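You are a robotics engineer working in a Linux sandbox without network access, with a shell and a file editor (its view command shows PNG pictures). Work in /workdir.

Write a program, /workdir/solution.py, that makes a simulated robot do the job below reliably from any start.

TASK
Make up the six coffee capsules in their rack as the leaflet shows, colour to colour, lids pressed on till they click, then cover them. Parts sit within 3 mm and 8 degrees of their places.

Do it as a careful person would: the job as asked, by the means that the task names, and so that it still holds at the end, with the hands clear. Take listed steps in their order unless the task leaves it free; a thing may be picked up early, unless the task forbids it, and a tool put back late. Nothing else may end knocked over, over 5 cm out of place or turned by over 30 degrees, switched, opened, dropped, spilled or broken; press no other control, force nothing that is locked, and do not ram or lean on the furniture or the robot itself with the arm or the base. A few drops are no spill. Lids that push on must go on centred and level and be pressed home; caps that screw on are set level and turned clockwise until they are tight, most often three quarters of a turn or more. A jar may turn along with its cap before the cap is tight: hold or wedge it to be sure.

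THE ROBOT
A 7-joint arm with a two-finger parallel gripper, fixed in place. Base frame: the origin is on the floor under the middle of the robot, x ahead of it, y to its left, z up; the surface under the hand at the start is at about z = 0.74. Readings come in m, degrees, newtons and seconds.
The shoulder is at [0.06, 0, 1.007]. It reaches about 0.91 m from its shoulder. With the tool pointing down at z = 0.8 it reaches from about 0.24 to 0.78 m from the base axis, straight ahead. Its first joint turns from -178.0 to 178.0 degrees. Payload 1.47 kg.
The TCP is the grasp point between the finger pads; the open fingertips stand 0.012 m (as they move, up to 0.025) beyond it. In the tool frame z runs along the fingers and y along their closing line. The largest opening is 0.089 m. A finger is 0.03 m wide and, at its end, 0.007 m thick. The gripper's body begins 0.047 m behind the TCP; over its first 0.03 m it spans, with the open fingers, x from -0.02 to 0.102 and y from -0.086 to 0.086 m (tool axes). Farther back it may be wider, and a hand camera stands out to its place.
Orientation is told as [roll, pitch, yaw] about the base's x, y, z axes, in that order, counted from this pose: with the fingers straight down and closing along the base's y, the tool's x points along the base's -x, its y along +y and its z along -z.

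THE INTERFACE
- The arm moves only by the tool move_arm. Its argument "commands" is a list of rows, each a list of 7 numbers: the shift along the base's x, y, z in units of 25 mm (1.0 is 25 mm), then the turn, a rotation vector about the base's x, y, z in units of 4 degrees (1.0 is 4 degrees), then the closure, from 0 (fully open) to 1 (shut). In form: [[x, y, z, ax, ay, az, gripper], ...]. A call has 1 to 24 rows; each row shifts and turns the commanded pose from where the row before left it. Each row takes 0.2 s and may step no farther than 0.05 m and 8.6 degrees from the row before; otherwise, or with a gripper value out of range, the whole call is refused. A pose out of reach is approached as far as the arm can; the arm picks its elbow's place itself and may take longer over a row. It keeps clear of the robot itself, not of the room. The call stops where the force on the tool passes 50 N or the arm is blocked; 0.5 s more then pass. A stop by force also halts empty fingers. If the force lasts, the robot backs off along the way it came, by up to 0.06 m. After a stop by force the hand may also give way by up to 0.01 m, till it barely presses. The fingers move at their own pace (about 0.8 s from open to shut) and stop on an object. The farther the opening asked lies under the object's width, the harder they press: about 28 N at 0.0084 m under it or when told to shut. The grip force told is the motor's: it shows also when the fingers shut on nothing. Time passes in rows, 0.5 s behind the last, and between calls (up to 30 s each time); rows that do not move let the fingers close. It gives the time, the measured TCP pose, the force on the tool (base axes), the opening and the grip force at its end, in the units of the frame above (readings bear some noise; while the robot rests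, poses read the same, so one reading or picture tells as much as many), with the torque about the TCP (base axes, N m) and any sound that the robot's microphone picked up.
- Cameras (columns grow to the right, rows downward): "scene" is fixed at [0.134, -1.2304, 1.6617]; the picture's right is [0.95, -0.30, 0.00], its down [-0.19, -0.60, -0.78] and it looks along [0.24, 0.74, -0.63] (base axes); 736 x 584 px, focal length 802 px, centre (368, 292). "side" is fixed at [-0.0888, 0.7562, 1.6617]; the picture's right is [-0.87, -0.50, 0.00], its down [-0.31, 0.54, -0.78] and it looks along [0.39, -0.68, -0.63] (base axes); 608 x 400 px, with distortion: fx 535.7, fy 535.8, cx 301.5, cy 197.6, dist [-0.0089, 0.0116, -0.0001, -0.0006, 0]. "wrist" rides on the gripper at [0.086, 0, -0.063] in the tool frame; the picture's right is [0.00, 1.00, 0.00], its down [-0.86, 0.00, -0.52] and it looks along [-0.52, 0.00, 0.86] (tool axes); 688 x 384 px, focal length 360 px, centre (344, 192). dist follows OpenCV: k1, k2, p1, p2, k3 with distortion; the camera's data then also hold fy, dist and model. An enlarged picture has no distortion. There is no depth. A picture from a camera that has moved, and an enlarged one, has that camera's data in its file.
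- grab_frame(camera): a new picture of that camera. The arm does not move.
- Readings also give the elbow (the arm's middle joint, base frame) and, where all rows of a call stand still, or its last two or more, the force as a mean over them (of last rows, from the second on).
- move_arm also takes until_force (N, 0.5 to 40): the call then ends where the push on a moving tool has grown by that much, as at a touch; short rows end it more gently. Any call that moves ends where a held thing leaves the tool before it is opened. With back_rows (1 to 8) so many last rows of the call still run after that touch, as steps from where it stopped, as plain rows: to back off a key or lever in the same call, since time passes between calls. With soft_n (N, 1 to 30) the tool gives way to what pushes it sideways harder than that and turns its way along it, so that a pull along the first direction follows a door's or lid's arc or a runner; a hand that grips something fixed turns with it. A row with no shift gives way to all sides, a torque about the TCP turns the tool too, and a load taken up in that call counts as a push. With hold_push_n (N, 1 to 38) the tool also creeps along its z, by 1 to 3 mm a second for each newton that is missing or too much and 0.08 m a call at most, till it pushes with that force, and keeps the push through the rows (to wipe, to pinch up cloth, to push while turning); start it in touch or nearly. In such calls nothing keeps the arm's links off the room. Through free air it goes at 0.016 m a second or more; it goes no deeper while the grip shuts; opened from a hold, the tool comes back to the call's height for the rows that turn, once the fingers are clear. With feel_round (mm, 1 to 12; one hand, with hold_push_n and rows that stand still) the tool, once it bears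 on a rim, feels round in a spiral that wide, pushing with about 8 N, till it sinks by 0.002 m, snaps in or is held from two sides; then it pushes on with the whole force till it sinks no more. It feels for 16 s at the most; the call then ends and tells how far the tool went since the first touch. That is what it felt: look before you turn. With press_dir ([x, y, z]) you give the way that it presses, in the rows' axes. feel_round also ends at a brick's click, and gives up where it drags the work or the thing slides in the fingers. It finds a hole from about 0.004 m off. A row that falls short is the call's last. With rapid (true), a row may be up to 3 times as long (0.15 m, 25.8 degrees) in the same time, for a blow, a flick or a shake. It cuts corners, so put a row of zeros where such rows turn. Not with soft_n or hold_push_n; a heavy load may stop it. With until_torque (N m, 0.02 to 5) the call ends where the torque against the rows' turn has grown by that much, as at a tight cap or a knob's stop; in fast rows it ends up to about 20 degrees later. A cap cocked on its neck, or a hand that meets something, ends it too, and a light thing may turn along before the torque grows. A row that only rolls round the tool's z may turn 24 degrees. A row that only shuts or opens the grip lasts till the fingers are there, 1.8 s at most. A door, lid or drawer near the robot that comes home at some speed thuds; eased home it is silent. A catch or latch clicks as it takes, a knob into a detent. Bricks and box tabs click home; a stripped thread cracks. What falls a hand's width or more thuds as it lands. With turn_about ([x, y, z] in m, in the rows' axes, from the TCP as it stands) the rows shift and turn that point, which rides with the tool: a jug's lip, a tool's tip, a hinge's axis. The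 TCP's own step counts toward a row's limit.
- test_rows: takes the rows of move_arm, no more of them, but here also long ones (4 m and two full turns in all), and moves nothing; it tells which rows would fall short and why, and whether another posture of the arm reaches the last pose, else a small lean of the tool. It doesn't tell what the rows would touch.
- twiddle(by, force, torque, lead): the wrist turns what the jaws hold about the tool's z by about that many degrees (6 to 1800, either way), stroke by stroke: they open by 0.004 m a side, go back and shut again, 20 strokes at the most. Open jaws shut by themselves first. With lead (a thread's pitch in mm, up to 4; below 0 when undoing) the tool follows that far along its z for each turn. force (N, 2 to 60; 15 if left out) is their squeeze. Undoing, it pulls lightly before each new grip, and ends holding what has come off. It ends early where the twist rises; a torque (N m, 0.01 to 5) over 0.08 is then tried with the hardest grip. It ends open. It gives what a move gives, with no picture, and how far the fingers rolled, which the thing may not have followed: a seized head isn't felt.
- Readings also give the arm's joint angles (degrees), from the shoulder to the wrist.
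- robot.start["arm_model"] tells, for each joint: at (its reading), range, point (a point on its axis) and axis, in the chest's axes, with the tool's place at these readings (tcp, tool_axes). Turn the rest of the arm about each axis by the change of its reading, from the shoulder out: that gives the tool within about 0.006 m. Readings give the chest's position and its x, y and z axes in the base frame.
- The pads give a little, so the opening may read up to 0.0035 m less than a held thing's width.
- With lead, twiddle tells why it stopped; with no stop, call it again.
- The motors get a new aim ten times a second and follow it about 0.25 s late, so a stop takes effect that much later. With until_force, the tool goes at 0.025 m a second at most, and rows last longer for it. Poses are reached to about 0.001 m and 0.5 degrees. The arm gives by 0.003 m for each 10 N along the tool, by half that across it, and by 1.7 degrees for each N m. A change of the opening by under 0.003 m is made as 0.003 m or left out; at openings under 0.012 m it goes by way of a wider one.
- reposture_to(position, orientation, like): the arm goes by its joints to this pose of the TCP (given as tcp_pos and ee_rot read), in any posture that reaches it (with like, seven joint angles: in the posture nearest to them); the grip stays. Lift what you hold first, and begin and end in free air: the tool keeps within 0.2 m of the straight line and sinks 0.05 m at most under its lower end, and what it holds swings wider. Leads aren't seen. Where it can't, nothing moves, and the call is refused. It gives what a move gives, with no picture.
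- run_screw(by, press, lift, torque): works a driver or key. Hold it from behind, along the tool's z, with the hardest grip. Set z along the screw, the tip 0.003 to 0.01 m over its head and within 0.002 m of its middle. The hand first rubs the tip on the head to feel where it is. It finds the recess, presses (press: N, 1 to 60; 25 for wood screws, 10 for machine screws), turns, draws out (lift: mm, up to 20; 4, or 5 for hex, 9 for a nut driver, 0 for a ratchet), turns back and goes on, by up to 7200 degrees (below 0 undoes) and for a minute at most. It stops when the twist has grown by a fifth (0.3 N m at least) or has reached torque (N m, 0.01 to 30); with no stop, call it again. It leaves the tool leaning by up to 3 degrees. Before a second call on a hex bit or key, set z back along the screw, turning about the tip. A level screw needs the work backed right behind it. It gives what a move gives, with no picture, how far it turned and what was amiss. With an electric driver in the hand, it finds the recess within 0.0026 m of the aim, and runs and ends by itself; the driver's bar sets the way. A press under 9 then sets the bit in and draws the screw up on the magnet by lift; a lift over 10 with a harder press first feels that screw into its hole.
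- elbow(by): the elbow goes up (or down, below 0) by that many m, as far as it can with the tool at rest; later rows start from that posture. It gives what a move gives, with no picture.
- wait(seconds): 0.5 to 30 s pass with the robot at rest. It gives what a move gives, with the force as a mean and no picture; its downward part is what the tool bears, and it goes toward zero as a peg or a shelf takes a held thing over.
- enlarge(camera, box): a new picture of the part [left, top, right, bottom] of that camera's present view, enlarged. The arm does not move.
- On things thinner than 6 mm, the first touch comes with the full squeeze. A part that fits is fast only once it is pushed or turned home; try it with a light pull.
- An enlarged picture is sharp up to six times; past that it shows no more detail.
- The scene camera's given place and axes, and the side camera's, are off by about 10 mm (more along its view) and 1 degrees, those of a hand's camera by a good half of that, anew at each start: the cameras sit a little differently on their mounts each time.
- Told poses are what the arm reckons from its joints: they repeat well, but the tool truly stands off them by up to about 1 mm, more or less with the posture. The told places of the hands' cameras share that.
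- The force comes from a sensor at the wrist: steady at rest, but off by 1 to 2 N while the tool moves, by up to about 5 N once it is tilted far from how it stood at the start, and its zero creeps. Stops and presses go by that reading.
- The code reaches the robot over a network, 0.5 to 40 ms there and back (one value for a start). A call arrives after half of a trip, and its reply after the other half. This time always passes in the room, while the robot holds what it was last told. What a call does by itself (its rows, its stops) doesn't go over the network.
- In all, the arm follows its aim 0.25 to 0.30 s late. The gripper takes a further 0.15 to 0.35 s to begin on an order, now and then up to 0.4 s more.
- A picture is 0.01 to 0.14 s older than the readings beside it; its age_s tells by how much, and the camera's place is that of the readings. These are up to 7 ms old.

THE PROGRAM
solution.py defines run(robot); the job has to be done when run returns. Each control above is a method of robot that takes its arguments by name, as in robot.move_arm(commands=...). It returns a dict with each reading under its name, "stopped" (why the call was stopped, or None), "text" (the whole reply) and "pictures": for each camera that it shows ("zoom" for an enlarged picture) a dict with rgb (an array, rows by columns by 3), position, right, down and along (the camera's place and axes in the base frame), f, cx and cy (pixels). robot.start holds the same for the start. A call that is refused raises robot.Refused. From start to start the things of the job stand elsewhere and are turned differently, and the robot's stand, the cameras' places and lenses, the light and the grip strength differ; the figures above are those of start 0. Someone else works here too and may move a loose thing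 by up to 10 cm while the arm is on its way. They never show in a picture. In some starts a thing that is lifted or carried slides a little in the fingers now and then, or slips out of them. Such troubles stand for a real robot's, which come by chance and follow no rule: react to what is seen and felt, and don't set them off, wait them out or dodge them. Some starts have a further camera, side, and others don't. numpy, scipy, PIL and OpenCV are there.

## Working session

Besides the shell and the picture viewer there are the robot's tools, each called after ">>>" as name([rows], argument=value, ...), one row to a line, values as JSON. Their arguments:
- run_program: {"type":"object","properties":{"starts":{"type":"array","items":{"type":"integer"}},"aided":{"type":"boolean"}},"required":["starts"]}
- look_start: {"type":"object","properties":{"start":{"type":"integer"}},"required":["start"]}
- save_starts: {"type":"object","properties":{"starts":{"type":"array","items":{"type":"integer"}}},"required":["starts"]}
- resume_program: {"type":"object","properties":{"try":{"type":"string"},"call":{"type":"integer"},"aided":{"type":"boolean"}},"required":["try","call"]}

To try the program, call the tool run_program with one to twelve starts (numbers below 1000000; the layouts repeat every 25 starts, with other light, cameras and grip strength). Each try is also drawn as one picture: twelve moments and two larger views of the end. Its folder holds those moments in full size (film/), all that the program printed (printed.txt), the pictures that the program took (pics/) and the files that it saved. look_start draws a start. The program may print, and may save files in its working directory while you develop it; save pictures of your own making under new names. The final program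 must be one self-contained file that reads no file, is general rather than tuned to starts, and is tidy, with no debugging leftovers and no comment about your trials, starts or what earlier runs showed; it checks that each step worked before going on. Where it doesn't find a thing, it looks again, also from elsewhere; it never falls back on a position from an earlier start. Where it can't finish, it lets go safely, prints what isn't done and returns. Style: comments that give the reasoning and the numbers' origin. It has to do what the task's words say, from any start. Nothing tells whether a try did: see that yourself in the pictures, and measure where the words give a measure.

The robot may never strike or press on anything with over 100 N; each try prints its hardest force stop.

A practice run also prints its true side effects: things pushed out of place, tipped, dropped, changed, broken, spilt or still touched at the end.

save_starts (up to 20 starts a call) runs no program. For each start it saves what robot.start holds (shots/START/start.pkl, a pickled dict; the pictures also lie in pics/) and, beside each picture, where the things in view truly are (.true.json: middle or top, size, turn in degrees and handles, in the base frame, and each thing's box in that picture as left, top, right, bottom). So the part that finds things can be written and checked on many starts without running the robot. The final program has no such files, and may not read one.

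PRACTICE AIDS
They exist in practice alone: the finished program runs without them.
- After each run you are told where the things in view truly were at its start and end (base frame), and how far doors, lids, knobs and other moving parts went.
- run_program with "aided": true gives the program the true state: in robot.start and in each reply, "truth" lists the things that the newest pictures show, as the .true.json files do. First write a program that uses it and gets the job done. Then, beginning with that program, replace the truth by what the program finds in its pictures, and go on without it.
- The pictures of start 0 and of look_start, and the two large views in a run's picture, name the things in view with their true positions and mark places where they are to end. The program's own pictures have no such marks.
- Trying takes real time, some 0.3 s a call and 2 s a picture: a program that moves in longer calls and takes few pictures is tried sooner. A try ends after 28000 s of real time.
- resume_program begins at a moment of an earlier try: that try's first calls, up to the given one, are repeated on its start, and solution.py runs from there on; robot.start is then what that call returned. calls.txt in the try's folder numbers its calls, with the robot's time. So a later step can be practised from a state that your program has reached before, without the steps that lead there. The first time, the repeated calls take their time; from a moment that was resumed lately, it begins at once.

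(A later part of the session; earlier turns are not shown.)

```bash
cd /workdir/dev; cat p3_hand.py p4_scene.py
```

```text
# ---------------------------------------------------------------------------
# The hand
# ---------------------------------------------------------------------------

WIDEST = 0.0889
FINGERS_DOWN = np.diag([-1.0, 1.0, -1.0])
LEANS = range(-30, 71, 10)      # beyond these the camera or the wrist comes down on the table
TRAVEL_HEIGHT = 0.068           # the lowest point on a journey clears the knob, the tallest loose thing


class Trouble(Exception):
    """A step did not work out; the message says what was seen or felt."""


def finger_reach(gap):
    """How far the fingertips stand beyond the TCP, from touches at these openings."""
    return float(np.interp(gap, [0.0, 0.025, 0.033, 0.040, 0.049, 0.058, 0.071, 0.089],
                           [0.025, 0.0255, 0.0253, 0.0244, 0.0232, 0.022, 0.019, 0.013]))


def hand_points(gap):
    """Points on the hand's outside, in the tool frame."""
    tip, half, width = finger_reach(gap), gap / 2, np.linspace(-0.015, 0.015, 5)
    sides = np.array([-1.0, 1.0])
    return np.vstack([
        lattice(width, np.outer(sides, [half, half + 0.007]).ravel(), [tip + 0.001, tip - 0.008]),
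        lattice(width, sides * (half + 0.016), [tip - 0.015, tip - 0.028]),
        lattice(width[::2], sides * (half + 0.030), [-0.012]),                  # the linkage
        lattice(width[::2], sides * (half + 0.045), [-0.025, -0.05]),
        lattice([-0.02, 0.02], np.linspace(-0.07, 0.07, 5), [-0.05, -0.08]),    # the body
        lattice([0.05, 0.075, 0.105], sides * 0.018, [-0.047, -0.08]),          # the camera
        lattice([-0.055], sides * 0.04, [-0.09, -0.14]),                        # the box at its back
        *(circle(8) * 0.055 - UP * back for back in (0.12, 0.19, 0.26))])       # the wrist


@dataclass(frozen=True, eq=False)
class Stance:
    """A pose of the tool whose closing line is level.

    A lean above zero swings the fingers toward the camera's side.
    """
    point: np.ndarray
    yaw: float
    lean: float = 0.0

    @staticmethod
    def of(pose):
        yaw = heading(pose.axes[:, 1]) - 90
        along = turn("z", -yaw) @ pose.axes[:, 2]
        return Stance(pose.origin, yaw, float(np.degrees(np.arctan2(-along[0], -along[2]))))

    @staticmethod
    def from_polar(bearing, radius, z, swing, lean=0.0):
        return Stance(Pose.level(*SHOULDER[:2], z, bearing).out([radius, 0, 0]), bearing + swing, lean)

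    @property
    def polar(self):
        """The same round the shoulder. At a swing of 180 the camera is outermost and the last joint at 0."""
        bearing = azimuth(self.point)
        return np.array([bearing, distance(self.point, SHOULDER), self.point[2], (self.yaw - bearing) % 360, self.lean])

    @cached_property
    def pose(self):
        return Pose(self.point, turn("z", self.yaw) @ turn("y", self.lean) @ FINGERS_DOWN)

    @property
    def reachable(self):
        """By the arm model, the wrist bends 0.247 behind the TCP and 0.076 off its axis.

        That point can be from 0.134 to 0.645 away from the shoulder. A leaning hand
        turns the elbow aside, and the arm must not be folded so tightly then.
        """
        x, y, z = self.pose.into(SHOULDER)
        _, radius, _, swing, lean = self.polar
        span = np.hypot(np.hypot(x, y) - 0.076, z + 0.247)
        return 0.134 + 0.0015 * abs(lean) < span < 0.636 and radius > 0.185 and 30 <= swing <= 330

    def is_near(self, other, apart=0.002, degrees=1.0):
        turned = np.hypot(wrap(self.yaw - other.yaw), self.lean - other.lean)
        return np.linalg.norm(self.point - other.point) < apart and turned < degrees

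    def shifted(self, by):
        return replace(self, point=self.point + by)

    def backed(self, by):
        return self.shifted(-by * self.pose.axes[:, 2])

    def way_to(self, goal, stride):
        """Stances in even steps round the shoulder: clear of the robot and of the wrist's stop."""
        change = goal.polar - self.polar
        arc = np.radians(change[0]) * max(self.polar[1], goal.polar[1])
        # A row may turn by 8.6 degrees.
        count = max(np.linalg.norm([arc, *change[1:3]]) / stride, np.hypot(change[0] + change[3], change[4]) / 8.0)
        return [Stance.from_polar(*(self.polar + change * share))
                for share in np.linspace(0, 1, int(count) + 2)[1:]]


def pinch(part, yaw, lean, aside):
    """The stance that holds a standing part, that far aside from the middle of the fingers."""
    kind, tips = part.kind, part.kind.tips
    if lean:
        # Leaning fingers dip with one corner, so they take it near that corner, 2 mm above what is below.
        aside = -0.009 * min(lean / 20, 1)
        tips = kind.body[0] + 0.002 + (0.015 + aside) * np.sin(np.radians(lean))
    stance = Stance(part.pose.out(UP * tips), yaw, lean)
    return stance.shifted(-stance.pose.axes @ [aside, 0, finger_reach(kind.width)])


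def clasp(part, yaw, lean, aside, overlap):
    """The stance in which the fingers reach that far over the flanks of a part, however it lies."""
    stance = Stance(part.middle, yaw, lean)
    flank = np.ptp(part.kind.body) / 2 * abs(stance.pose.axes[:, 2] @ part.pose.axes[:, 2])
    return stance.shifted(-stance.pose.axes @ [aside, 0, finger_reach(part.kind.width) + flank - overlap])


def righting_lean(kind, held):
    """The lean at which a part, held as it is, comes upright. A pad may stand on either end."""
    axis = held.axes[:, 2]
    lean = float(np.degrees(np.arctan2(axis[0], -axis[2])))
    # Of the ways round, the one nearest to the middle of the leans that the hand can take.
    middle = (LEANS[0] + LEANS[-1]) / 2
    return middle + wrap(lean - middle, 180 if kind is PAD else 360)


def tilt_left(kind, held):
    """How far from upright a part, held as it is, stays at the best lean."""
    lean = righting_lean(kind, held)
    return max(LEANS[0] - lean, lean - LEANS[-1], 0.0)


def upright(load, foot, yaw):
    """The stance in which a held part stands upright with its foot at that point."""
    stance = Stance(foot, yaw, righting_lean(load.kind, load.pose))
    return stance.shifted(-stance.pose.axes @ load.pose.origin)
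# ---------------------------------------------------------------------------
# What is known of the table
# ---------------------------------------------------------------------------

@dataclass(eq=False)
class Place:
    """Where one part belongs; spot is in the rack's frame."""
    kind: Kind
    colour: str
    spot: np.ndarray
    filled: bool = False
    clicked: bool = False

    @property
    def sort(self):
        return self.kind, self.colour


class Scene:
    def __init__(self, rack, rows):
        self.table = NOMINAL_TABLE
        self.rack, self.rows = rack, rows
        self.leaflet = self.field = None
        self.loose = []                         # the parts that are not in their places yet
        # In the leaflet's order. A row's far hole comes first, so that no part passes over a finished one.
        self.places = [Place(kind, rows[index // 2], HOLES[index])
                       for kind in (CUP, PAD, LID) for index in (1, 3, 5, 0, 2, 4)]
        self.places.append(Place(COVER, "wood", np.zeros(3)))

    # -- The parts -------------------------------------------------------------

    def open_places(self, sort):
        return [place for place in self.places if place.sort == sort and not place.filled]

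    def waiting(self, sort):
        """The loose parts of a kind and colour; if more seem to be there than can be, the surest."""
        parts = sorted((part for part in self.loose if part.sort == sort), key=lambda part: -part.score)
        return parts[:len(self.open_places(sort))]

    def lacks(self, sort):
        return len(self.waiting(sort)) < len(self.open_places(sort))

    def seated(self, place):
        """The part as it would sit in that place."""
        return Part(place.kind, place.colour, self.rack @ Pose.level(*place.spot[:2], place.kind.seat))

    @property
    def placed(self):
        return [self.seated(place) for place in self.places if place.filled]

    def doubt_below(self, place):
        """If a pad or a lid does not fit, what it should rest on may sit badly, and is to be found anew."""
        for other in self.places:
            if (place.kind, other.kind) in ((PAD, CUP), (LID, PAD)) and distance(other.spot, place.spot) < 0.001:
                other.filled = False

    def update(self, view, seen):
        """Take over the standing parts that a picture shows, and forget those that it shows to be gone."""
        self.loose = [part for part in self.loose if not part.is_gone_from(view)]
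        for part in seen:
            rivals = [other for other in self.loose if distance(part.middle, other.middle) < SAME_SPOT]
            # What was examined from three sides, or told from another kind more surely, is known better.
            if all(other.standing and (other.sort == part.sort or other.score < part.score) for other in rivals):
                self.loose = [part] + [other for other in self.loose if other not in rivals]

    def place_of(self, part):
        """The open place in which a part sits, or None."""
        # The task's 3 mm and 8 degrees. A pad is seen less well in its cup, but has no room to sit badly so deep.
        off, tilt = (0.006, 25) if part.kind is PAD else (0.003, 8)
        return next((place for place in self.open_places(part.sort) if part.pose.tilt < tilt
                     and np.linalg.norm(part.middle - self.seated(place).middle) < off), None)

    def admit(self, part):
        """Take over a part that has been examined: it may have come to rest in its place by itself."""
        self.loose = [other for other in self.loose
                      if other.colour != part.colour or np.linalg.norm(other.middle - part.middle) > SAME_SPOT / 2]
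        place = self.place_of(part)
        if place:
            place.filled = True
            return
        on_table = abs(part.middle[2] - part.kind.middle[2] - self.table) < 0.003
        part.standing = on_table and part.pose.tilt < 8
        if part.standing:
            part.pose = Pose.level(*part.middle[:2], self.table)
        elif on_table and part.pose.tilt > 150:
            # So low it can only be flat on its head, though its plain underside shows that poorly.
            part.pose = Pose.level(*part.middle[:2], self.table + part.kind.body[1]) @ Pose(np.zeros(3), turn("x", 180))
        self.loose.append(part)

    # -- The table top ---------------------------------------------------------

    def mark_field(self):
        """Wherever things stand, and between them, there is table."""
        corners = self.rack.out(lattice(BASE_X, (-BASE_HALF_Y, BASE_HALF_Y), [0.0]))
        self.field = ConvexHull(np.vstack([corners, *(part.pose.out(part.hull) for part in self.loose)])[:, :2])

    def within_field(self, points):
        """How far points lie inside the field's border."""
        return -(points[..., :2] @ self.field.equations[:, :2].T + self.field.equations[:, 2]).max(-1)

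    def ground(self, cell):
        """Points on the table, over the field and a little beyond."""
        spans = [np.arange(low - 0.1, high + 0.1, cell) for low, high in zip(self.field.min_bound, self.field.max_bound)]
        points = lattice(*spans, [self.table])
        return points[self.within_field(points) > -0.1]

    def is_in_front(self, point):
        """Whether a part could be there: within reach, and not where the leaflet is."""
        x, y, _ = self.leaflet.into(point) if self.leaflet else (-1, 0, 0)
        return distance(point, SHOULDER) < 0.92 and (x < 0 or abs(y) > LEAFLET_HALF)

    def is_open_table(self, point):
        x, y, _ = self.rack.into(point)
        return self.is_in_front(point) and not (BASE_X[0] < x < BASE_X[1] and abs(y) < BASE_HALF_Y)

    # -- Keeping clear ---------------------------------------------------------

    def gaps(self, points, besides=None):
        """How far each point is from anything but the table top and the part besides."""
        local = self.rack.into(points)
        # The robot's column is some 0.13 thick.
        gaps = [distance(points, SHOULDER) - 0.09,
                from_box(local, (BASE_X[0], -BASE_HALF_Y, -1), (BASE_X[1], BASE_HALF_Y, -HOLE_DEPTH)),
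                from_box(local, (-BLOCK_HALF[0], -BLOCK_HALF[1], -1), (*BLOCK_HALF, 0))]
        gaps += [part.gaps(points) for part in self.loose + self.placed if part is not besides]
        if self.leaflet:
            x, y, z = self.leaflet.into(points).T
            sine, cosine = np.sin(LEAFLET_SLOPE), np.cos(LEAFLET_SLOPE)
            gaps.append(outside(z * cosine - x * sine, np.abs(y) - LEAFLET_HALF, z - LEAFLET_LENGTH * sine) - 0.003)
        return np.min(gaps, axis=0)

    def room(self, stances, shape, besides=None):
        """The least gap of a shape in the tool frame at these stances; below zero if one is out of reach."""
        if not all(stance.reachable for stance in stances):
            return -1.0
        return self.gaps(np.vstack([stance.pose.out(shape) for stance in stances]), besides).min()

    def route(self, start, goal, shape):
        """The corners of a clear way: up, across and down; if need be higher, or nearer the robot."""
        def room_between(here, there):
            return self.room([here, *here.way_to(there, 0.015)], shape)

        hang = max(end.point[2] - end.pose.out(shape)[:, 2].min() for end in (start, goal))
        lowest = max(start.point[2], goal.point[2], self.table + TRAVEL_HEIGHT + hang)
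        inner = min(start.polar[1], goal.polar[1])
        # No leg needs more room than the end that it touches has.
        ends = [min(self.gaps(end.pose.out(shape)).min(), 0.015) - 0.002 for end in (start, goal)]
        for rise in (0.0, 0.04, 0.1, 0.2):
            for widest in (np.inf, inner, max(inner - 0.1, 0.3)):
                corners = [Stance.from_polar(bearing, min(radius, widest), lowest + rise, swing, lean)
                           for bearing, radius, _, swing, lean in (start.polar, goal.polar)] + [goal]
                legs = [leg for leg in zip([start] + corners, corners, (ends[0], max(min(ends), 0.0), ends[1]))
                        if not leg[0].is_near(leg[1])]
                if all(room_between(here, there) >= needed for here, there, needed in legs):
                    return [there for _, there, _ in legs]
        raise Trouble("there is no clear way")

    def track(self, start, goal, part):
        """Stances from start to goal that carry a part over bare table as far as can be.

        What falls on the table stays upright. What falls on other things tips
        over, and in a wrong cup or off the table it is lost.
        """
        cell = 0.012
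        ground = self.ground(cell)
        risk = 0.15 + ramp(self.gaps(ground) - part.kind.radius, 0.02, 0.0)
        risk += 3 * ramp(self.within_field(ground), 0.02, -0.02)
        risk += 3 * ramp(distance(ground, SHOULDER), *np.add(max(start.polar[1], goal.polar[1], 0.66), (0.0, 0.02)))
        for place in self.places:
            if place.kind is part.kind and place not in self.open_places(part.sort):
                risk += 3 * ramp(distance(ground, self.rack.out(place.spot)), 0.04, 0.02)

        one, other = cKDTree(ground).query_pairs(2.3 * cell, output_type="ndarray").T
        costs = distance(ground[one], ground[other]) * (risk[one] + risk[other])
        first, last = (distance(ground, end.point).argmin() for end in (start, goal))
        _, nexts = dijkstra(coo_matrix((costs, (one, other)), shape=[len(ground)] * 2).tocsr(),
                            directed=False, indices=last, return_predecessors=True)
        nodes = [first]
        while nexts[nodes[-1]] >= 0:
            nodes.append(nexts[nodes[-1]])

        path = np.vstack([start.point, gaussian_filter1d(ground[nodes], 0.7, axis=0, mode="nearest")[1:-1], goal.point])
        gone = np.append(0, np.cumsum(distance(path[1:], path[:-1]) + 1e-9))
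        stances = []
        for share in np.linspace(0, 1, int(gone[-1] / 0.027) + 2)[1:]:
            _, _, z, swing, lean = start.polar + (goal.polar - start.polar) * share
            point = np.array([*(np.interp(share * gone[-1], gone, path[:, k]) for k in (0, 1)), z])
            stances.append(Stance(point, azimuth(point) + swing, lean))
        return stances
```

```bash
cd /workdir/dev; cat p2_vision.py
```

```text
# ---------------------------------------------------------------------------
# Pictures
# ---------------------------------------------------------------------------

BEIGE = np.array([172.0, 157.0, 124.0])     # the table top, until its tint is measured
SHADES = (*COLOURS, "wood", "pale", "dark")


class View:
    """A wrist picture with the camera's corrected pose and its colour maps.

    Colours are judged as log ratios against the table top, which takes out the
    exposure and the colour cast. In (warm, yellow) the paints lie at about red
    (0.85, -0.1), gold (0.2, 0.6), teal (-0.7, -0.25); the knob at (0.16, 0.2);
    paper, metal and the clear cover between (-0.03, -0.05) and (-0.06, -0.15).
    """

    def __init__(self, picture, mount, tint, fingertip=None):
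        self.picture = picture  #DBG
        told = np.column_stack([picture["right"], picture["down"], picture["along"]])
        self.told = Pose(np.array(picture["position"], float), Rotation.from_matrix(told).as_matrix())
        self.camera = self.told.nudged(mount)
        self.rgb = np.asarray(picture["rgb"], np.float32)
        self.tint = np.asarray(tint, np.float32)
        self.focal = picture["f"]
        self.centre = np.array([picture["cx"], picture["cy"]])
        self.size = np.array(self.rgb.shape[1::-1])
        self.finger_row = self.size[1] if fingertip is None else self.project(fingertip)[1]

    def project(self, points, camera=None):
        local = (camera or self.camera).into(points)
        return local[..., :2] / np.maximum(local[..., 2:], 1e-3) * self.focal + self.centre

    def rays(self, pixels):
        local = np.concatenate([(pixels - self.centre) / self.focal, np.ones_like(pixels[..., :1])], -1)
        return local @ self.camera.axes.T

    def on_plane(self, pixel, z):
        """Where a pixel's ray meets the level plane at z; None if it never does."""
        ray = self.rays(pixel)
        return self.camera.origin + ray * (z - self.camera.origin[2]) / ray[2] if ray[2] < -0.1 else None

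    def contains(self, pixels, margin=1.0):
        return ((pixels > margin) & (pixels < self.size - margin)).all(-1)

    def shows(self, point, radius):
        """Whether a ball lies whole in the picture, above the fingers."""
        pixel, size = self.project(point), radius * self.pixels_per_metre(point)
        return self.contains(pixel, size) and pixel[1] + size < self.finger_row

    def pixels_per_metre(self, point):
        return self.focal / max(self.camera.into(point)[2], 0.02)

    @staticmethod
    def sample(image, pixels):
        if image.ndim == 3:
            return np.stack([View.sample(image[..., k], pixels) for k in range(3)], -1)
        return map_coordinates(image, [pixels[..., 1] - 0.5, pixels[..., 0] - 0.5], order=1, mode="nearest")

    def read(self, image, points):
        return self.sample(image, self.project(points))

    def tones(self, blur):
        """Warmth, yellowness and lightness, all zero on the bare table."""
        # The offset of 5 % keeps the grain of dark pixels from looking coloured.
        logs = np.log(cv2.GaussianBlur(self.rgb, (0, 0), blur) / self.tint + 0.05)
        warm, yellow, light = logs[..., 0] - logs[..., 1], logs[..., 1] - logs[..., 2], logs[..., 1]
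        table = (np.hypot(warm, yellow) < 0.04) & (light > -0.5)
        return warm, yellow, light - (np.median(light[table]) if table.mean() > 0.02 else 0.0)

    @cached_property
    def maps(self):
        """For each paint and material, from 0 to 1, how surely a pixel shows it."""
        warm, yellow, _ = self.tones(0.5)
        maps = {"red": ramp(warm - np.maximum(yellow, 0), 0.22, 0.42),
                "gold": ramp(yellow - 0.4 * np.abs(warm), 0.19, 0.35),
                "teal": ramp(-warm - 0.3 * np.abs(yellow), 0.12, 0.28)}
        plain = np.clip(1 - sum(maps.values()), 0, 1)
        # The tints of the pale materials need more smoothing.
        warm, yellow, light = self.tones(1.2)
        wood = plain * ramp(np.hypot(warm - 0.18, yellow - 0.22), 0.16, 0.08) * ramp(light, -1.2, -0.9)
        lit = ramp(light, -1.3, -0.9)
        grey = ramp(-(warm + yellow), 0.03, 0.08) * ramp(warm, -0.25, -0.15)
        return {**maps, "wood": wood, "pale": (plain - wood) * lit, "dark": (plain - wood) * (1 - lit),
                "table": ramp(np.hypot(warm, yellow), 0.06, 0.03) * ramp(light, -0.5, -0.3),
                "clear": grey * ramp(light, -0.9, -0.7),
                "paper": grey * ramp(light, -0.25, -0.05)}


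# ---------------------------------------------------------------------------
# Fitting outlines to edges
# ---------------------------------------------------------------------------

@dataclass
class Outline:
    """Points of a thing's frame at which a map should fall from 1 to 0."""
    points: np.ndarray
    tangents: np.ndarray
    inner: np.ndarray           # for each point, one on the side where the map is 1

    @staticmethod
    def join(pieces):
        return Outline(*(np.vstack([np.broadcast_to(piece[k], piece[0].shape) for piece in pieces])
                         for k in range(3)))

    def only(self, keep):
        return Outline(self.points[keep], self.tangents[keep], self.inner[keep])

    def moved(self, pose):
        return Outline(pose.out(self.points), self.tangents @ pose.axes.T, pose.out(self.inner))

    def in_picture(self, view, pose):
        """Its pixels, and the unit normals there that point away from the inner side."""
        pixels = view.project(pose.out(self.points))
        along = view.project(pose.out(self.points + 1e-4 * self.tangents)) - pixels
        normals = along[:, ::-1] * [1, -1] / np.linalg.norm(along, axis=1, keepdims=True).clip(1e-9)
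        side = ((pixels - view.project(pose.out(self.inner))) * normals).sum(1)
        return pixels, normals * np.where(side < 0, -1.0, 1.0)[:, None]


def find_edges(view, image, pose, outline, reach):
    """Search across an outline for its edges: (points, edge pixels, normals).

    The map picks the right edge; the plain colour step beside it gives its place
    to a fraction of a pixel, free of the map's thresholds.
    """
    pixels, normals = outline.in_picture(view, pose)
    span = max(reach * view.pixels_per_metre(pose.origin), 2.0) + 2.0
    steps = np.arange(-span, span + 0.01, 0.5)
    lines = pixels[:, None] + normals[:, None] * steps[:, None]
    fall = -gaussian_filter1d(view.sample(image, lines), 2.0, axis=1, order=1, mode="nearest")
    best = (fall * (1 - 0.5 * (steps / span) ** 2))[:, 4:-4].argmax(1) + 4
    rows = np.arange(len(best))
    found = (fall[rows, best] > 0.06) & view.contains(lines[rows, best], 2.5)

    colours = view.sample(view.rgb, lines)
    step = colours[rows, best - 4] - colours[rows, best + 4]
    slope = -gaussian_filter1d((colours * step[:, None]).sum(-1), 1.4, axis=1, order=1, mode="nearest")
    peak = np.where(np.abs(np.arange(len(steps)) - best[:, None]) <= 3, slope, -np.inf).argmax(1)
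    left, middle, right = (slope[rows, peak + k] for k in (-1, 0, 1))
    shift = np.clip(0.5 * (left - right) / np.minimum(left - 2 * middle + right, -1e-6), -1, 1)
    edges = pixels + normals * (steps[peak] + 0.5 * shift)[:, None]
    return outline.points[found], edges[found], normals[found]


def fit_pose(views, pose, outlines, slack, reaches):
    """Move a pose until its outlines lie on the pictures' edges.

    outlines(view, pose) lists (map, Outline) pairs. slack tells how far the pose
    may be off along and about (radians) its own axes; zero holds that freedom.
    reaches are the search widths, coarse to fine. Gives the pose and the share
    of the outline that ended within a pixel of an edge.
    """
    slack = np.asarray(slack, float)
    basis = np.diag(slack)[slack > 0]
    first, state, share = pose, np.zeros(len(basis)), 0.0
    for reach in reaches:
        sought = [(view, *pair) for view in views for pair in outlines(view, pose)]
        found = [(view, *find_edges(view, image, pose, outline, reach)) for view, image, outline in sought]

        def misses(trial):
            moved = first.nudged(trial @ basis)
            return np.concatenate([((view.project(moved.out(points)) - edges) * normals).sum(1)
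                                   for view, points, edges, normals in found])

        if len(misses(state)) < 8:
            return pose, 0.0
        # Gauss-Newton; an edge counts for less the farther off it is.
        tolerated = max(0.25 * reach * np.median([view.pixels_per_metre(pose.origin) for view in views]), 0.6)
        for _ in range(4):
            miss = misses(state)
            slopes = np.column_stack([(misses(state + 0.01 * unit) - miss) / 0.01 for unit in np.eye(len(state))])
            weighted = slopes.T / (1 + (miss / tolerated) ** 2)
            state = state - np.linalg.solve(weighted @ slopes + np.eye(len(state)), weighted @ miss + state)
        pose = first.nudged(state @ basis)
        visible = sum(view.contains(view.project(pose.out(outline.points))).sum() for view, _, outline in sought)
        share = (np.abs(misses(state)) < 1.0).sum() / max(visible, 1)
    return pose, share


def contrast(view, pose, pairs, offset=0.0015):
    """How fully the maps are 1 just inside the outlines and 0 just outside: 1 at best."""
    steps = []
    for image, outline in pairs:
        pixels, normals = outline.in_picture(view, pose)
        across = normals * max(offset * view.pixels_per_metre(pose.origin), 1.5)
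        step = view.sample(image, pixels - across) - view.sample(image, pixels + across)
        steps.append(step * view.contains(pixels))
    return float(np.concatenate(steps).mean())


def round_outline(kind, eye):
    """The edges of a part's colour, as seen from the point eye of its frame."""
    out = circle(40)
    round_about = np.cross(UP, out)
    wall_seen = out @ eye > kind.radius
    (_, low), (_, high) = kind.painted
    pieces = []
    for (radius, z), end_seen in zip(kind.painted, (eye[2] < low, eye[2] > high)):
        rim = out * radius + UP * z
        if kind is PAD:         # a band between plain ends
            keep = out @ eye > kind.radius + 0.25 * np.hypot(*eye[:2])
            pieces.append((rim[keep], round_about[keep], out[keep] * kind.radius + UP * (low + high) / 2))
        else:                   # painted all over, so only the silhouette shows
            keep = wall_seen != end_seen
            pieces.append((rim[keep], round_about[keep], kind.middle))
    away = np.hypot(*eye[:2])
    if away > 0.4 * abs(eye[2] - low):
        grazing = np.degrees(np.arccos(min(kind.radius / away, 1.0)))
        heights = np.arange(low + 0.002, high - 0.001, 0.004)[:, None]
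        for side in (-1, 1):
            flank = turn("z", heading(eye) + side * grazing)[:, 0] * kind.painted[1][0]
            pieces.append((flank + UP * heights, UP, UP * heights))
    top = UP * kind.body[1]
    if kind.disc and eye[2] > top[2] + 0.25 * away:
        pieces.append((out * kind.disc + top, round_about, out * kind.disc * (0.5 if kind is PAD else 1.5) + top))
    return Outline.join(pieces)


def cover_outline(eye, sure):
    """The cover's silhouette: a wall's upper edge, or its lower one where its outside shows.

    A wall seen from outside is so clear that its edge is not a sure one.
    """
    pieces = []
    for axis in (0, 1):
        across, along = np.eye(3)[axis], np.eye(3)[1 - axis]
        length = COVER_HALF[1 - axis] - 0.006
        for side in (-1, 1):
            wall_seen = side * eye[axis] > COVER_HALF[axis]
            if not (sure and wall_seen):
                level = UP * (0.0 if wall_seen else COVER_HEIGHT)
                edge = side * COVER_HALF[axis] * across + np.arange(-length, length, 0.008)[:, None] * along
                pieces.append((edge + level, along, level))
    return Outline.join(pieces)


# ---------------------------------------------------------------------------
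# Parts, and finding those that stand on the table
# ---------------------------------------------------------------------------

SAME_SPOT = 0.022               # two parts on the table cannot be nearer than a pad's width


@dataclass(eq=False)
class Part:
    kind: Kind
    colour: str                 # "wood" for the cover, by its knob
    pose: Pose
    score: float = 1.0          # how well it matched the picture
    standing: bool = True       # upright on the table, ready to be taken to its place

    def __str__(self):
        return "cover" if self.kind is COVER else f"{self.colour} {self.kind.name}"

    @property
    def sort(self):
        return self.kind, self.colour

    @property
    def middle(self):
        return self.pose.out(self.kind.middle)

    @property
    def hull(self):
        """Points on its outside, in its own frame."""
        if self.kind is not COVER:
            return np.vstack([circle(12) * self.kind.radius + UP * z for z in self.kind.body])
        # Where the cover is known by its knob alone, it may be turned any way.
        corner = circle(24) * np.hypot(*COVER_HALF)
        rim = np.clip(corner * 2, [*np.negative(COVER_HALF), 0], [*COVER_HALF, 0]) if self.standing else corner
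        return np.vstack([rim, rim + UP * COVER_HEIGHT])

    def gaps(self, points):
        """How far these points are from it."""
        local = self.pose.into(points)
        gaps = from_cylinder(local, self.kind.radius, self.kind.body[1])
        if self.kind is COVER:
            return np.minimum(gaps, from_box(local, self.hull.min(0), self.hull.max(0)))
        return gaps

    def outlines(self, view, pose):
        eye = pose.into(view.camera.origin)
        pairs = [(view.maps[self.colour], round_outline(self.kind, eye))]
        return pairs + [(view.maps["clear"], cover_outline(eye, sure=True))] if self.kind is COVER else pairs

    def is_gone_from(self, view):
        """Whether a picture shows bare table at its spot. That its colour is missing may be mere gloss."""
        wall = self.pose.out(circle(12) * 0.7 * self.kind.radius + self.kind.middle)
        colour, table = (view.read(view.maps[name], wall).mean() for name in (self.colour, "table"))
        return view.shows(self.middle, self.kind.radius) and colour < 0.1 and table > 0.4


def patches(view, image, z, least, most):
    """The centre pixels of a map's patches whose area on the plane z is within limits (m^2)."""
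    _, _, stats, centres = cv2.connectedComponentsWithStats((image > 0.5).astype(np.uint8))
    for area, centre in zip(stats[1:, cv2.CC_STAT_AREA], centres[1:] + 0.5):
        point = view.on_plane(centre, z)
        if point is not None and area >= 12 and least < area / view.pixels_per_metre(point) ** 2 < most:
            yield centre


def find_parts(view, table, wanted):
    """The cups, pads and lids that stand upright on the table, at the points that wanted() allows."""
    guesses = []
    for colour in COLOURS:
        # From half a pad's disc up to two lids.
        for centre in patches(view, view.maps[colour], table + 0.012, 6e-5, 3e-3):
            if not wanted(view.on_plane(centre, table + 0.012)):
                continue
            # A pad's patch is either its disc or its band.
            for kind, z in ((CUP, 0.014), (LID, 0.006), (PAD, 0.019), (PAD, 0.0)):
                part = Part(kind, colour, Pose.level(*view.on_plane(centre, table + z)[:2], table))
                part.pose, _ = fit_pose([view], part.pose, part.outlines, (0.01, 0.01, 0, 0, 0, 0),
                                        (0.007, 0.003, 0.0015))
                part.score = contrast(view, part.pose, part.outlines(view, part.pose))
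                guesses.append(part)
    found = []
    for part in sorted(guesses, key=lambda part: -part.score):
        if part.score > 0.55 and all(distance(part.middle, other.middle) > SAME_SPOT for other in found):
            found.append(part)
    return found


def find_cover(view, floor):
    """The cover that rests at the height floor, by its wooden knob and its outline; None if it is not seen."""
    def clearness(pose, offset):
        walls = cover_outline(pose.into(view.camera.origin), sure=False)
        return contrast(view, pose, [(view.maps["clear"], walls)], offset)

    found = []
    for centre in patches(view, view.maps["wood"], floor + KNOB_TOP, 2e-4, 1.2e-3):
        knob = view.on_plane(centre, floor + KNOB_TOP - 0.008)
        guesses = [Pose.level(*knob[:2], floor, yaw) for yaw in range(0, 180, 5)]
        cover = Part(COVER, "wood", max(guesses, key=lambda pose: clearness(pose, 0.012)))
        cover.pose, _ = fit_pose([view], cover.pose, cover.outlines, (0.005, 0.005, 0, 0, 0, 0.1), (0.01, 0.005, 0.002))
        # Reflections in its top hide part of the outline, so half the contrast counts as full.
        cover.score = min(2 * clearness(cover.pose, 0.003), 1.0)
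        found.append(cover)
    return max((cover for cover in found if cover.score > 0.55), key=lambda cover: cover.score, default=None)


# ---------------------------------------------------------------------------
# The rack and the leaflet
# ---------------------------------------------------------------------------

def ring_outlines(rows, filled):
    """The outer edges of the six rings; if filled, less what capsules would hide."""
    def outlines(view, pose):
        eye, out, pairs = pose.into(view.camera.origin), circle(36), []
        for index, hole in enumerate(HOLES):
            ring = Outline.join([(hole + out * RING_RADIUS, np.cross(UP, out), hole)])
            if filled:
                sight = ring.points + (eye - ring.points) * np.array([0.006, 0.012, 0.018])[:, None, None] / eye[2]
                gaps = np.linalg.norm((sight[:, :, None] - HOLES)[..., :2], axis=-1)
                ring = ring.only(gaps.min((0, 2)) > LID.radius + 0.003)
            pairs.append((view.maps[rows[index // 2]], ring))
        return pairs
    return outlines


def find_rack(view, top, orders, filled=False):
    """The best rack in a picture: (score, pose, colours of the rows).

    Any two patches of one colour that lie a hole's pitch apart may be a row.
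    """
    best = (0.0, None, None)
    for colour in COLOURS:
        spots = [view.on_plane(centre, top) for centre in patches(view, view.maps[colour], top, 4e-4, 3e-3)]
        for one, other in combinations(spots, 2):
            middle, across = (one + other) / 2, other - one
            if abs(np.linalg.norm(across) - 2 * HOLES[1, 0]) > 0.009:
                continue
            row = Pose.level(*middle, heading(across * np.sign(across @ (middle - SHOULDER))))
            for rows in orders:
                outlines = ring_outlines(rows, filled)
                pose = row @ Pose.level(0, -HOLES[2 * rows.index(colour), 1], 0)
                pose, _ = fit_pose([view], pose, outlines, (0.01, 0.01, 0.01, 0, 0, 0.1), (0.008, 0.004, 0.002))
                best = max(best, (contrast(view, pose, outlines(view, pose)), pose, rows), key=lambda found: found[0])
    return best


def calibrate(pictures, tint, top, rows):
    """The camera's mount error and the rack's pose, from pictures all round it.

    The rack stands still while the hand turns, so one correction of the mount
    has to bring the rings of all pictures to the same place. The block's top,
    known from a touch, fixes the camera's place along the tool.
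    """
    sightings = []
    for picture in pictures:
        view = View(picture, np.zeros(6), tint)
        score, pose, _ = find_rack(view, top, [rows])
        if score > 0.35:
            outlines = ring_outlines(rows, False)
            pose, _ = fit_pose([view], pose, outlines, (0.01, 0.01, 0.01, 0.03, 0.03, 0.03), (0.003, 0.0015))
            found = [find_edges(view, image, pose, ring, 0.001) for image, ring in outlines(view, pose)]
            sightings.append((view, pose, *(np.vstack(column) for column in zip(*found))))
    if len(sightings) < 4:
        return None

    def misses(state):
        rack, mount = Pose.level(state[0], state[1], top, state[2]), state[3:]
        pixels = [((view.project(rack.out(points), view.told.nudged(mount)) - edges) * normals).sum(1)
                  for view, _, points, edges, normals in sightings]
        # The mount is told to be off by some 6 mm and 0.6 degrees.
        return np.concatenate([*pixels, mount[:3] / 0.006, mount[3:] / 0.01])

    first = sightings[0][1]
    fit = least_squares(misses, [*first.origin[:2], first.yaw, *np.zeros(6)], loss="soft_l1", f_scale=0.5,
                        x_scale=[1e-3, 1e-3, 0.3, 1e-3, 1e-3, 1e-3, 3e-3, 3e-3, 3e-3])
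    CAL.append((len(sightings), np.median(np.abs(fit.fun))))  #DBG
    if np.median(np.abs(fit.fun)) > 1.5:
        return None
    return fit.x[3:], Pose.level(fit.x[0], fit.x[1], top, fit.x[2])


def table_tint(picture):
    """The commonest of a picture's beige colours."""
    rgb = cv2.blur(np.asarray(picture["rgb"], np.float32), (5, 5))[::4, ::4].reshape(-1, 3) + 1.0
    ratios = -np.diff(np.log(rgb / BEIGE))
    beige = (np.abs(ratios) < 0.15).all(1) & (rgb[:, 1] > 0.6 * BEIGE[1])
    if beige.mean() < 0.05:
        return BEIGE
    counts, *bounds = np.histogram2d(*ratios[beige].T, bins=15, range=[(-0.15, 0.15)] * 2)
    peak = np.unravel_index(cv2.blur(counts, (2, 2)).argmax(), counts.shape)
    near = np.linalg.norm(ratios - [bounds[k][peak[k]] for k in (0, 1)], axis=1) < 0.04
    return np.median(rgb[beige & near], axis=0)


def leaflet_outlines(view, pose):
    """Its foot and the lower half of its sides."""
    rising, sideways = np.array([np.cos(LEAFLET_SLOPE), 0, np.sin(LEAFLET_SLOPE)]), np.array([0.0, 1.0, 0.0])
    foot = np.linspace(-0.95, 0.95, 30)[:, None] * LEAFLET_HALF * sideways
    spine = np.linspace(0.02, 0.5, 15)[:, None] * LEAFLET_LENGTH * rising
    sides = [(spine + side * LEAFLET_HALF * sideways, rising, spine) for side in (-1, 1)]
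    return [(1 - view.maps["table"], Outline.join([(foot, sideways, foot + 0.02 * rising), *sides]))]


def find_leaflet(views, table, around):
    """The leaflet's pose, or None. Its foot is the one long line with table before and paper behind."""
    cell = 0.005
    steps = np.arange(-150, 151) * cell
    ground = lattice(around[0] + steps, around[1] + steps, [table])
    votes, seen = np.zeros(len(ground)), np.zeros(len(ground))
    for view in views:
        pixels = view.project(ground)
        paper, bare = (view.sample(view.maps[name], pixels) * view.contains(pixels) for name in ("paper", "table"))
        votes += paper - bare
        seen += paper + bare
    plan = (votes / (seen + 0.5)).reshape(len(steps), -1).astype(np.float32)
    patch = lattice(steps[95:-95], steps[95:-95], [0.0])
    best = (0.0, None)
    for yaw in azimuth(around) + np.arange(-90, 91, 2):
        behind, aside, _ = Pose.level(0, 0, 0, yaw).into(patch).T
        inside = (behind > 0) & (behind < 0.04) & (np.abs(aside) < LEAFLET_HALF)
        border = (np.abs(behind - 0.005) < 0.035) & (np.abs(aside) < LEAFLET_HALF + 0.04) & ~inside
        kernel = (inside / inside.sum() - border / border.sum()).reshape(len(steps) - 190, -1) / 2
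        match = cv2.filter2D(plan, -1, kernel, borderType=cv2.BORDER_CONSTANT)
        best = max(best, (match.max(), Pose.level(*ground[match.argmax()], yaw)), key=lambda found: found[0])
    CAL.append(best[0])  #DBG
    if best[0] < 0.4:
        return None
    return fit_pose(views, best[1], leaflet_outlines, (0.01, 0.01, 0, 0, 0, 0.05), (0.015, 0.008, 0.004))[0]


CAL = []  #DBG
```

```bash
cd /workdir/dev; cat p5_stray.py; cat sm.sh; cat chaos.py; cat t_seat.py
```

```text
# ---------------------------------------------------------------------------
# Parts in any pose: pictures are compared with what the scene should look like
# ---------------------------------------------------------------------------

PLAIN, FAINT = 0.35, 0.15       # scores that a part reaches even on its own colour, and one deep in its place
RIM = 0.3                       # half of what rim_shows gives for the faintest rim, a gold one


def allowing(*shades):
    return np.isin(SHADES, shades).astype(np.float32)


def surfaces(part):
    """For each of a part's solids, the shades that it may show."""
    shades = {"paint": [part.colour], "hollow": [part.colour, "dark"], "paper": ["pale"], "foil": ["pale", "dark"]}
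    return np.array([allowing(*shades[surface]) for *_, surface in part.kind.solids])


def cast(part, eyes, rays, grown=0.0):
    """How far along each ray a part is met (infinite for a miss), and which of its solids."""
    (x, y, z), (dx, dy, dz) = part.pose.into(eyes).T, (rays @ part.pose.axes + 1e-9).T
    steep = dx * dx + dy * dy
    nearest = -(x * dx + y * dy) / steep
    passing = (x + nearest * dx) ** 2 + (y + nearest * dy) ** 2
    depths = []
    for radius, low, high, _ in part.kind.solids:
        chord = np.sqrt(np.maximum((radius + grown) ** 2 - passing, 0) / steep)
        ends = (low - grown - z) / dz, (high + grown - z) / dz
        enters, leaves = np.maximum(nearest - chord, np.minimum(*ends)), np.minimum(nearest + chord, np.maximum(*ends))
        depths.append(np.where(enters < leaves, enters, np.inf))
    solid = np.argmin(depths, axis=0)
    # A ray goes on into a cup's mouth, far enough to meet a pad in it.
    hollow = np.array([surface == "hollow" for *_, surface in part.kind.solids])
    return np.min(depths, axis=0) + 0.008 * hollow[solid], solid


def backdrop(scene, eyes, rays):
    """What the known things put at the end of each ray: how far it is, and the shades that it may show."""
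    eye, ray = scene.rack.into(eyes), rays @ scene.rack.axes
    depth = eye[:, 2] / np.maximum(-ray[:, 2], 1e-6)
    top, base = (eye + ray * (depth * (1 + below / eye[:, 2]))[:, None] for below in (0.0, HOLE_DEPTH))
    from_hole = distance(top[:, None], HOLES).min(1)
    on_block = (np.abs(top[:, :2]) < BLOCK_HALF).all(1)
    row = np.abs(np.where(on_block, top[:, 1], base[:, 1])[:, None] - HOLES[::2, 1]).argmin(1)
    on_label = (np.abs(base[:, 0] - LABEL_X) < LABEL_HALF[0]) & (np.abs(base[:, 1] - HOLES[2 * row, 1]) < LABEL_HALF[1])
    printed = np.where(on_block, (from_hole > HOLE_RADIUS) & (from_hole < RING_RADIUS + 0.001), on_label)
    shades = allowing("pale", "dark") + printed[:, None] * np.array([allowing(colour) for colour in scene.rows])[row]
    depth[~on_block | (from_hole < HOLE_RADIUS)] = np.inf
    for part in scene.placed + [part for part in scene.loose if part in scene.waiting(part.sort)]:
        met, solid = cast(part, eyes, rays)
        nearer = met < depth
        depth[nearer], shades[nearer] = met[nearer], surfaces(part)[solid[nearer]]
    return depth, shades


def unexplained(view, scene, sort):
    """A map of where a picture shows the shades of such a part, and nothing known accounts for them."""
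    columns, rows = (np.arange(1.0, size, 2) for size in view.size)
    pixels = lattice(rows, columns)[:, ::-1]
    _, shades = backdrop(scene, np.tile(view.camera.origin, (len(pixels), 1)), view.rays(pixels))
    kind, colour = sort
    surplus = np.zeros(view.rgb.shape[:2], np.float32)
    # Against a cup or a ring of its own colour, only a pad's paper or a lid's foil stands out.
    for shade in [colour, "pale"] if kind in (PAD, LID) else [colour]:
        known = np.maximum(shades[:, SHADES.index(shade)], pixels[:, 1] > view.finger_row).reshape(len(rows), -1)
        surplus += view.maps[shade] * (1 - cv2.resize(cv2.dilate(known, np.ones((3, 3))), tuple(view.size.tolist())))
    return cv2.morphologyEx(surplus, cv2.MORPH_OPEN, np.ones((3, 3)))


class Evidence:
    """The rays of some pictures that pass a point: what each shows, and what the scene has it show."""

    def __init__(self, views, scene, around):
        eyes, rays, seen = [], [], []
        offsets = lattice(*[np.arange(-0.036, 0.036, 0.0012)] * 2)
        offsets = offsets[np.hypot(*offsets.T) < 0.036]
        for view in views:
            pixels = view.project(around) + offsets * view.pixels_per_metre(around)
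            pixels = pixels[view.contains(pixels) & (pixels[:, 1] < view.finger_row)]
            eyes.append(np.tile(view.camera.origin, (len(pixels), 1)))
            rays.append(view.rays(pixels))
            seen.append(np.column_stack([view.sample(view.maps[shade], pixels) for shade in SHADES]))
        self.eyes, self.rays, self.seen = np.vstack(eyes), np.vstack(rays), np.vstack(seen)
        self.depth, self.expected = backdrop(scene, self.eyes, self.rays)

    def changes(self, part):
        """The rays that a part would take over, and how their shades would change."""
        met, solid = cast(part, self.eyes, self.rays)
        taken = met < self.depth
        return taken, surfaces(part)[solid[taken]] - self.expected[taken]

    def gain(self, part):
        """By how many rays the pictures agree better with the part there."""
        taken, change = self.changes(part)
        return float((self.seen[taken] * change).sum())

    def score(self, part):
        """That gain as a share of what it could be, less for more of the part's colour just round it."""
        taken, change = self.changes(part)
        around = np.isfinite(cast(part, self.eyes, self.rays, grown=0.004)[0]) & ~taken
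        surplus = (self.seen * (1 - self.expected))[around] @ allowing(part.colour)
        telling = change.clip(0) @ allowing(part.colour, "pale")
        return min((self.gain(part) - surplus.sum()) / max(telling.sum(), 100), 1.0)


def seen_seated(view, scene, place):
    """The part in that place, scored by how well it would agree with a picture: about -1 if it is not there."""
    part = scene.seated(place)
    return replace(part, score=Evidence([view], scene, part.middle).score(part))


def mouth_shows(views, pose):
    """Above zero if a cup in this pose looks open at its top, below zero if at its foot.

    Light and shade vary across the open end, and hardly at all across the closed one.
    """
    face = np.vstack([circle(count) * radius for count, radius in ((6, 0.004), (12, 0.008), (20, 0.012))])
    verdict = 0.0
    for view in views:
        sight = pose.into(view.camera.origin) - CUP.middle
        facing = sight[2] / np.linalg.norm(sight)
        light = np.log(view.read(view.rgb, pose.out(face + UP * CUP.body[int(facing > 0)])).max(1) + 5)
        if abs(facing) > 0.2:
            verdict += facing * (min(np.ptp(np.percentile(light, (10, 90))), 0.8) - 0.4)
    return verdict


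def rim_shows(view, pose):
    """How much lighter (log) a cup's far rim is than the shade just inside it: 0.6 or more for a true rim."""
    out = circle(36)
    far = out[out @ pose.into(view.camera.origin) < 0]
    inside, *rim = (np.log(view.read(view.rgb, pose.out(far * radius + UP * CUP.body[1])).max(1) + 5)
                    for radius in (0.0115, 0.0148, 0.0155, 0.0162))
    return float(np.median(np.max(rim, axis=0) - inside))


def find_stray(views, scene, sort, around):
    """The pose in which a part of that sort best explains the pictures near a point, and how well."""
    kind, colour = sort
    # Its middle is about where the unexplained colour of all pictures comes together.
    steps = np.arange(-0.03, 0.031, 0.003)
    points = lattice(around[0] + steps, around[1] + steps, scene.table + np.arange(0.005, 0.065, 0.003))
    heat = sum(view.read(cv2.GaussianBlur(unexplained(view, scene, sort), (0, 0),
                                          0.6 * kind.radius * view.pixels_per_metre(around)), points) for view in views)
    middle = points[np.argmax(heat - np.linalg.norm(points - around, axis=1))]
    evidence = Evidence(views, scene, middle)

    def placed(centre):
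        return Part(kind, colour, centre @ Pose.level(*-kind.middle), standing=False)

    def climb(centre, strides):
        """Step along and about its axes as long as that gains; a radian is about as much as its radius."""
        best = evidence.gain(placed(centre))
        for stride in strides:
            moves = np.vstack([sign * np.diag([1, 1, 1, 1 / kind.radius, 1 / kind.radius, 0])[:5] for sign in (1, -1)])
            while True:
                gain, moved = max(((evidence.gain(placed(moved)), moved) for moved in map(centre.nudged, moves * stride)),
                                  key=lambda trial: trial[0])
                if gain <= best:
                    break
                best, centre = gain, moved
        return best, centre

    tilts = [(0, 0), (180, 0)] + [(tilt, way) for tilt in (45, 90, 135) for way in range(0, 360, 60)]
    rough = [climb(Pose(middle, turn("z", way) @ turn("y", tilt)), [0.003]) for tilt, way in tilts]
    rough.sort(key=lambda found: -found[0])
    _, centre = max((climb(centre, [0.002, 0.001, 0.0005]) for _, centre in rough[:4]), key=lambda found: found[0])

    # A pad is the same at both ends; a cup's outline is. The knob is too small to show the cover's tilt.
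    if (kind is PAD and centre.tilt > 90) or (kind is CUP and mouth_shows(views, placed(centre).pose) < 0):
        centre = Pose(centre.origin, centre.axes @ turn("x", 180))
    part = placed(Pose.level(*centre.origin) if kind is COVER else centre)
    # Within the ring of its own colour a cup has hardly any outline; only its rim tells that it is seated.
    for seated in map(scene.seated, scene.open_places(sort) if kind is CUP else []):
        rims, rival = ([rim_shows(view, each.pose) for view in views] for each in (seated, part))
        if distance(seated.middle, part.middle) < 0.008 and min(rims) > RIM and sum(rims) > sum(rival):
            part = seated
    return replace(part, score=evidence.score(part))
#!/bin/bash
# short summary of the troubles in runs
for r in "$@"; do echo "=== $r: $(tail -1 /workdir/runs/$r/printed.txt | cut -c1-100)"; grep -h "CHAOS\|TROUBLE\|^\[[0-9]*\] stray\|take.*False" /workdir/runs/$r/dev.txt | grep -v "TROUBLE chaos" | sed 's/array//; s/; the commanded pose is now the measured one//; s/  */ /g' | cut -c1-135; done
_follow, _pick, _carry, _init = Arm.follow, Job.pick, Job.carry, Job.__init__
CH = dict(job=None, plan=None, rng=None, count=0)
RATES = {CUP: 0.3, PAD: 0.3, LID: 0.55, COVER: 0.7}
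SEED = 3

def init(self, robot):
    _init(self, robot)
    CH.update(job=self, rng=np.random.default_rng([SEED, int(abs(robot.start['tcp_pos'][1]) * 1e4)]))

def pick(self, part, grasp):
    CH['plan'] = None
    _pick(self, part, grasp)
    if part.standing and CH['rng'].random() < RATES[part.kind] and CH['count'] < 13:
        CH['plan'] = CH['rng'].choice(['late', 'late', 'down', 'any'])

def follow(self, stances, **options):
    job, plan, rng = CH['job'], CH['plan'], CH['rng']
    caller = [sys._getframe(k).f_code.co_name for k in (2, 3)]
    n = len(stances)
    if job.load and plan and (('carry' in caller and plan != 'down' and n > 2) or (plan == 'down' and 'lower' in caller)):
        k = int(rng.integers(0, n)) if plan == 'any' else int(rng.integers(0, 4)) if plan == 'down' else max(n - int(rng.integers(2, 7)), 0)
        CH['plan'] = None; CH['count'] += 1
        if not _follow(self, stances[:k], **options):
            return False
        opening = self.opening
        self.opening = job.load.kind.width + 0.015
        _follow(self, stances[k:k + 4] or stances[-1:], **options)
        self.grip(self.opening); self.grip(opening)
        note(f"CHAOS {plan} dropped {job.load} at {(job.scene.rack.into(self.tool.origin) * 1e3).round()}")
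        raise Trouble("chaos")
    return _follow(self, stances, **options)

Arm.follow, Job.pick, Job.__init__ = follow, pick, init


_print = print
def print(*a, **k):
    if k or 'Setback' not in a[0]:
        _print(*a, **k)
import glob,re,sys
kind=sys.argv[1]
for pat in sys.argv[2:]:
  for r in sorted(glob.glob(f'/workdir/runs/{pat}')):
    seqs=[];last=''
    for l in open(r+'/dev.txt'):
        if 'truth insert' in l: last=re.sub(' +',' ',l.split('off')[1].split('tilt')[0])
        m=re.search(r'(touch|eased|again) (?:\w+ )?'+kind+r' short ([-\d.]+)',l)
        if m:
            if m.group(1)=='touch': seqs.append([l.split()[0]])
            seqs[-1].append(m.group(1)[0]+m.group(2))
    print(r.split('/')[-1],len(seqs),' | '.join(' '.join(s[1:]) for s in seqs if len(s)>2))
```

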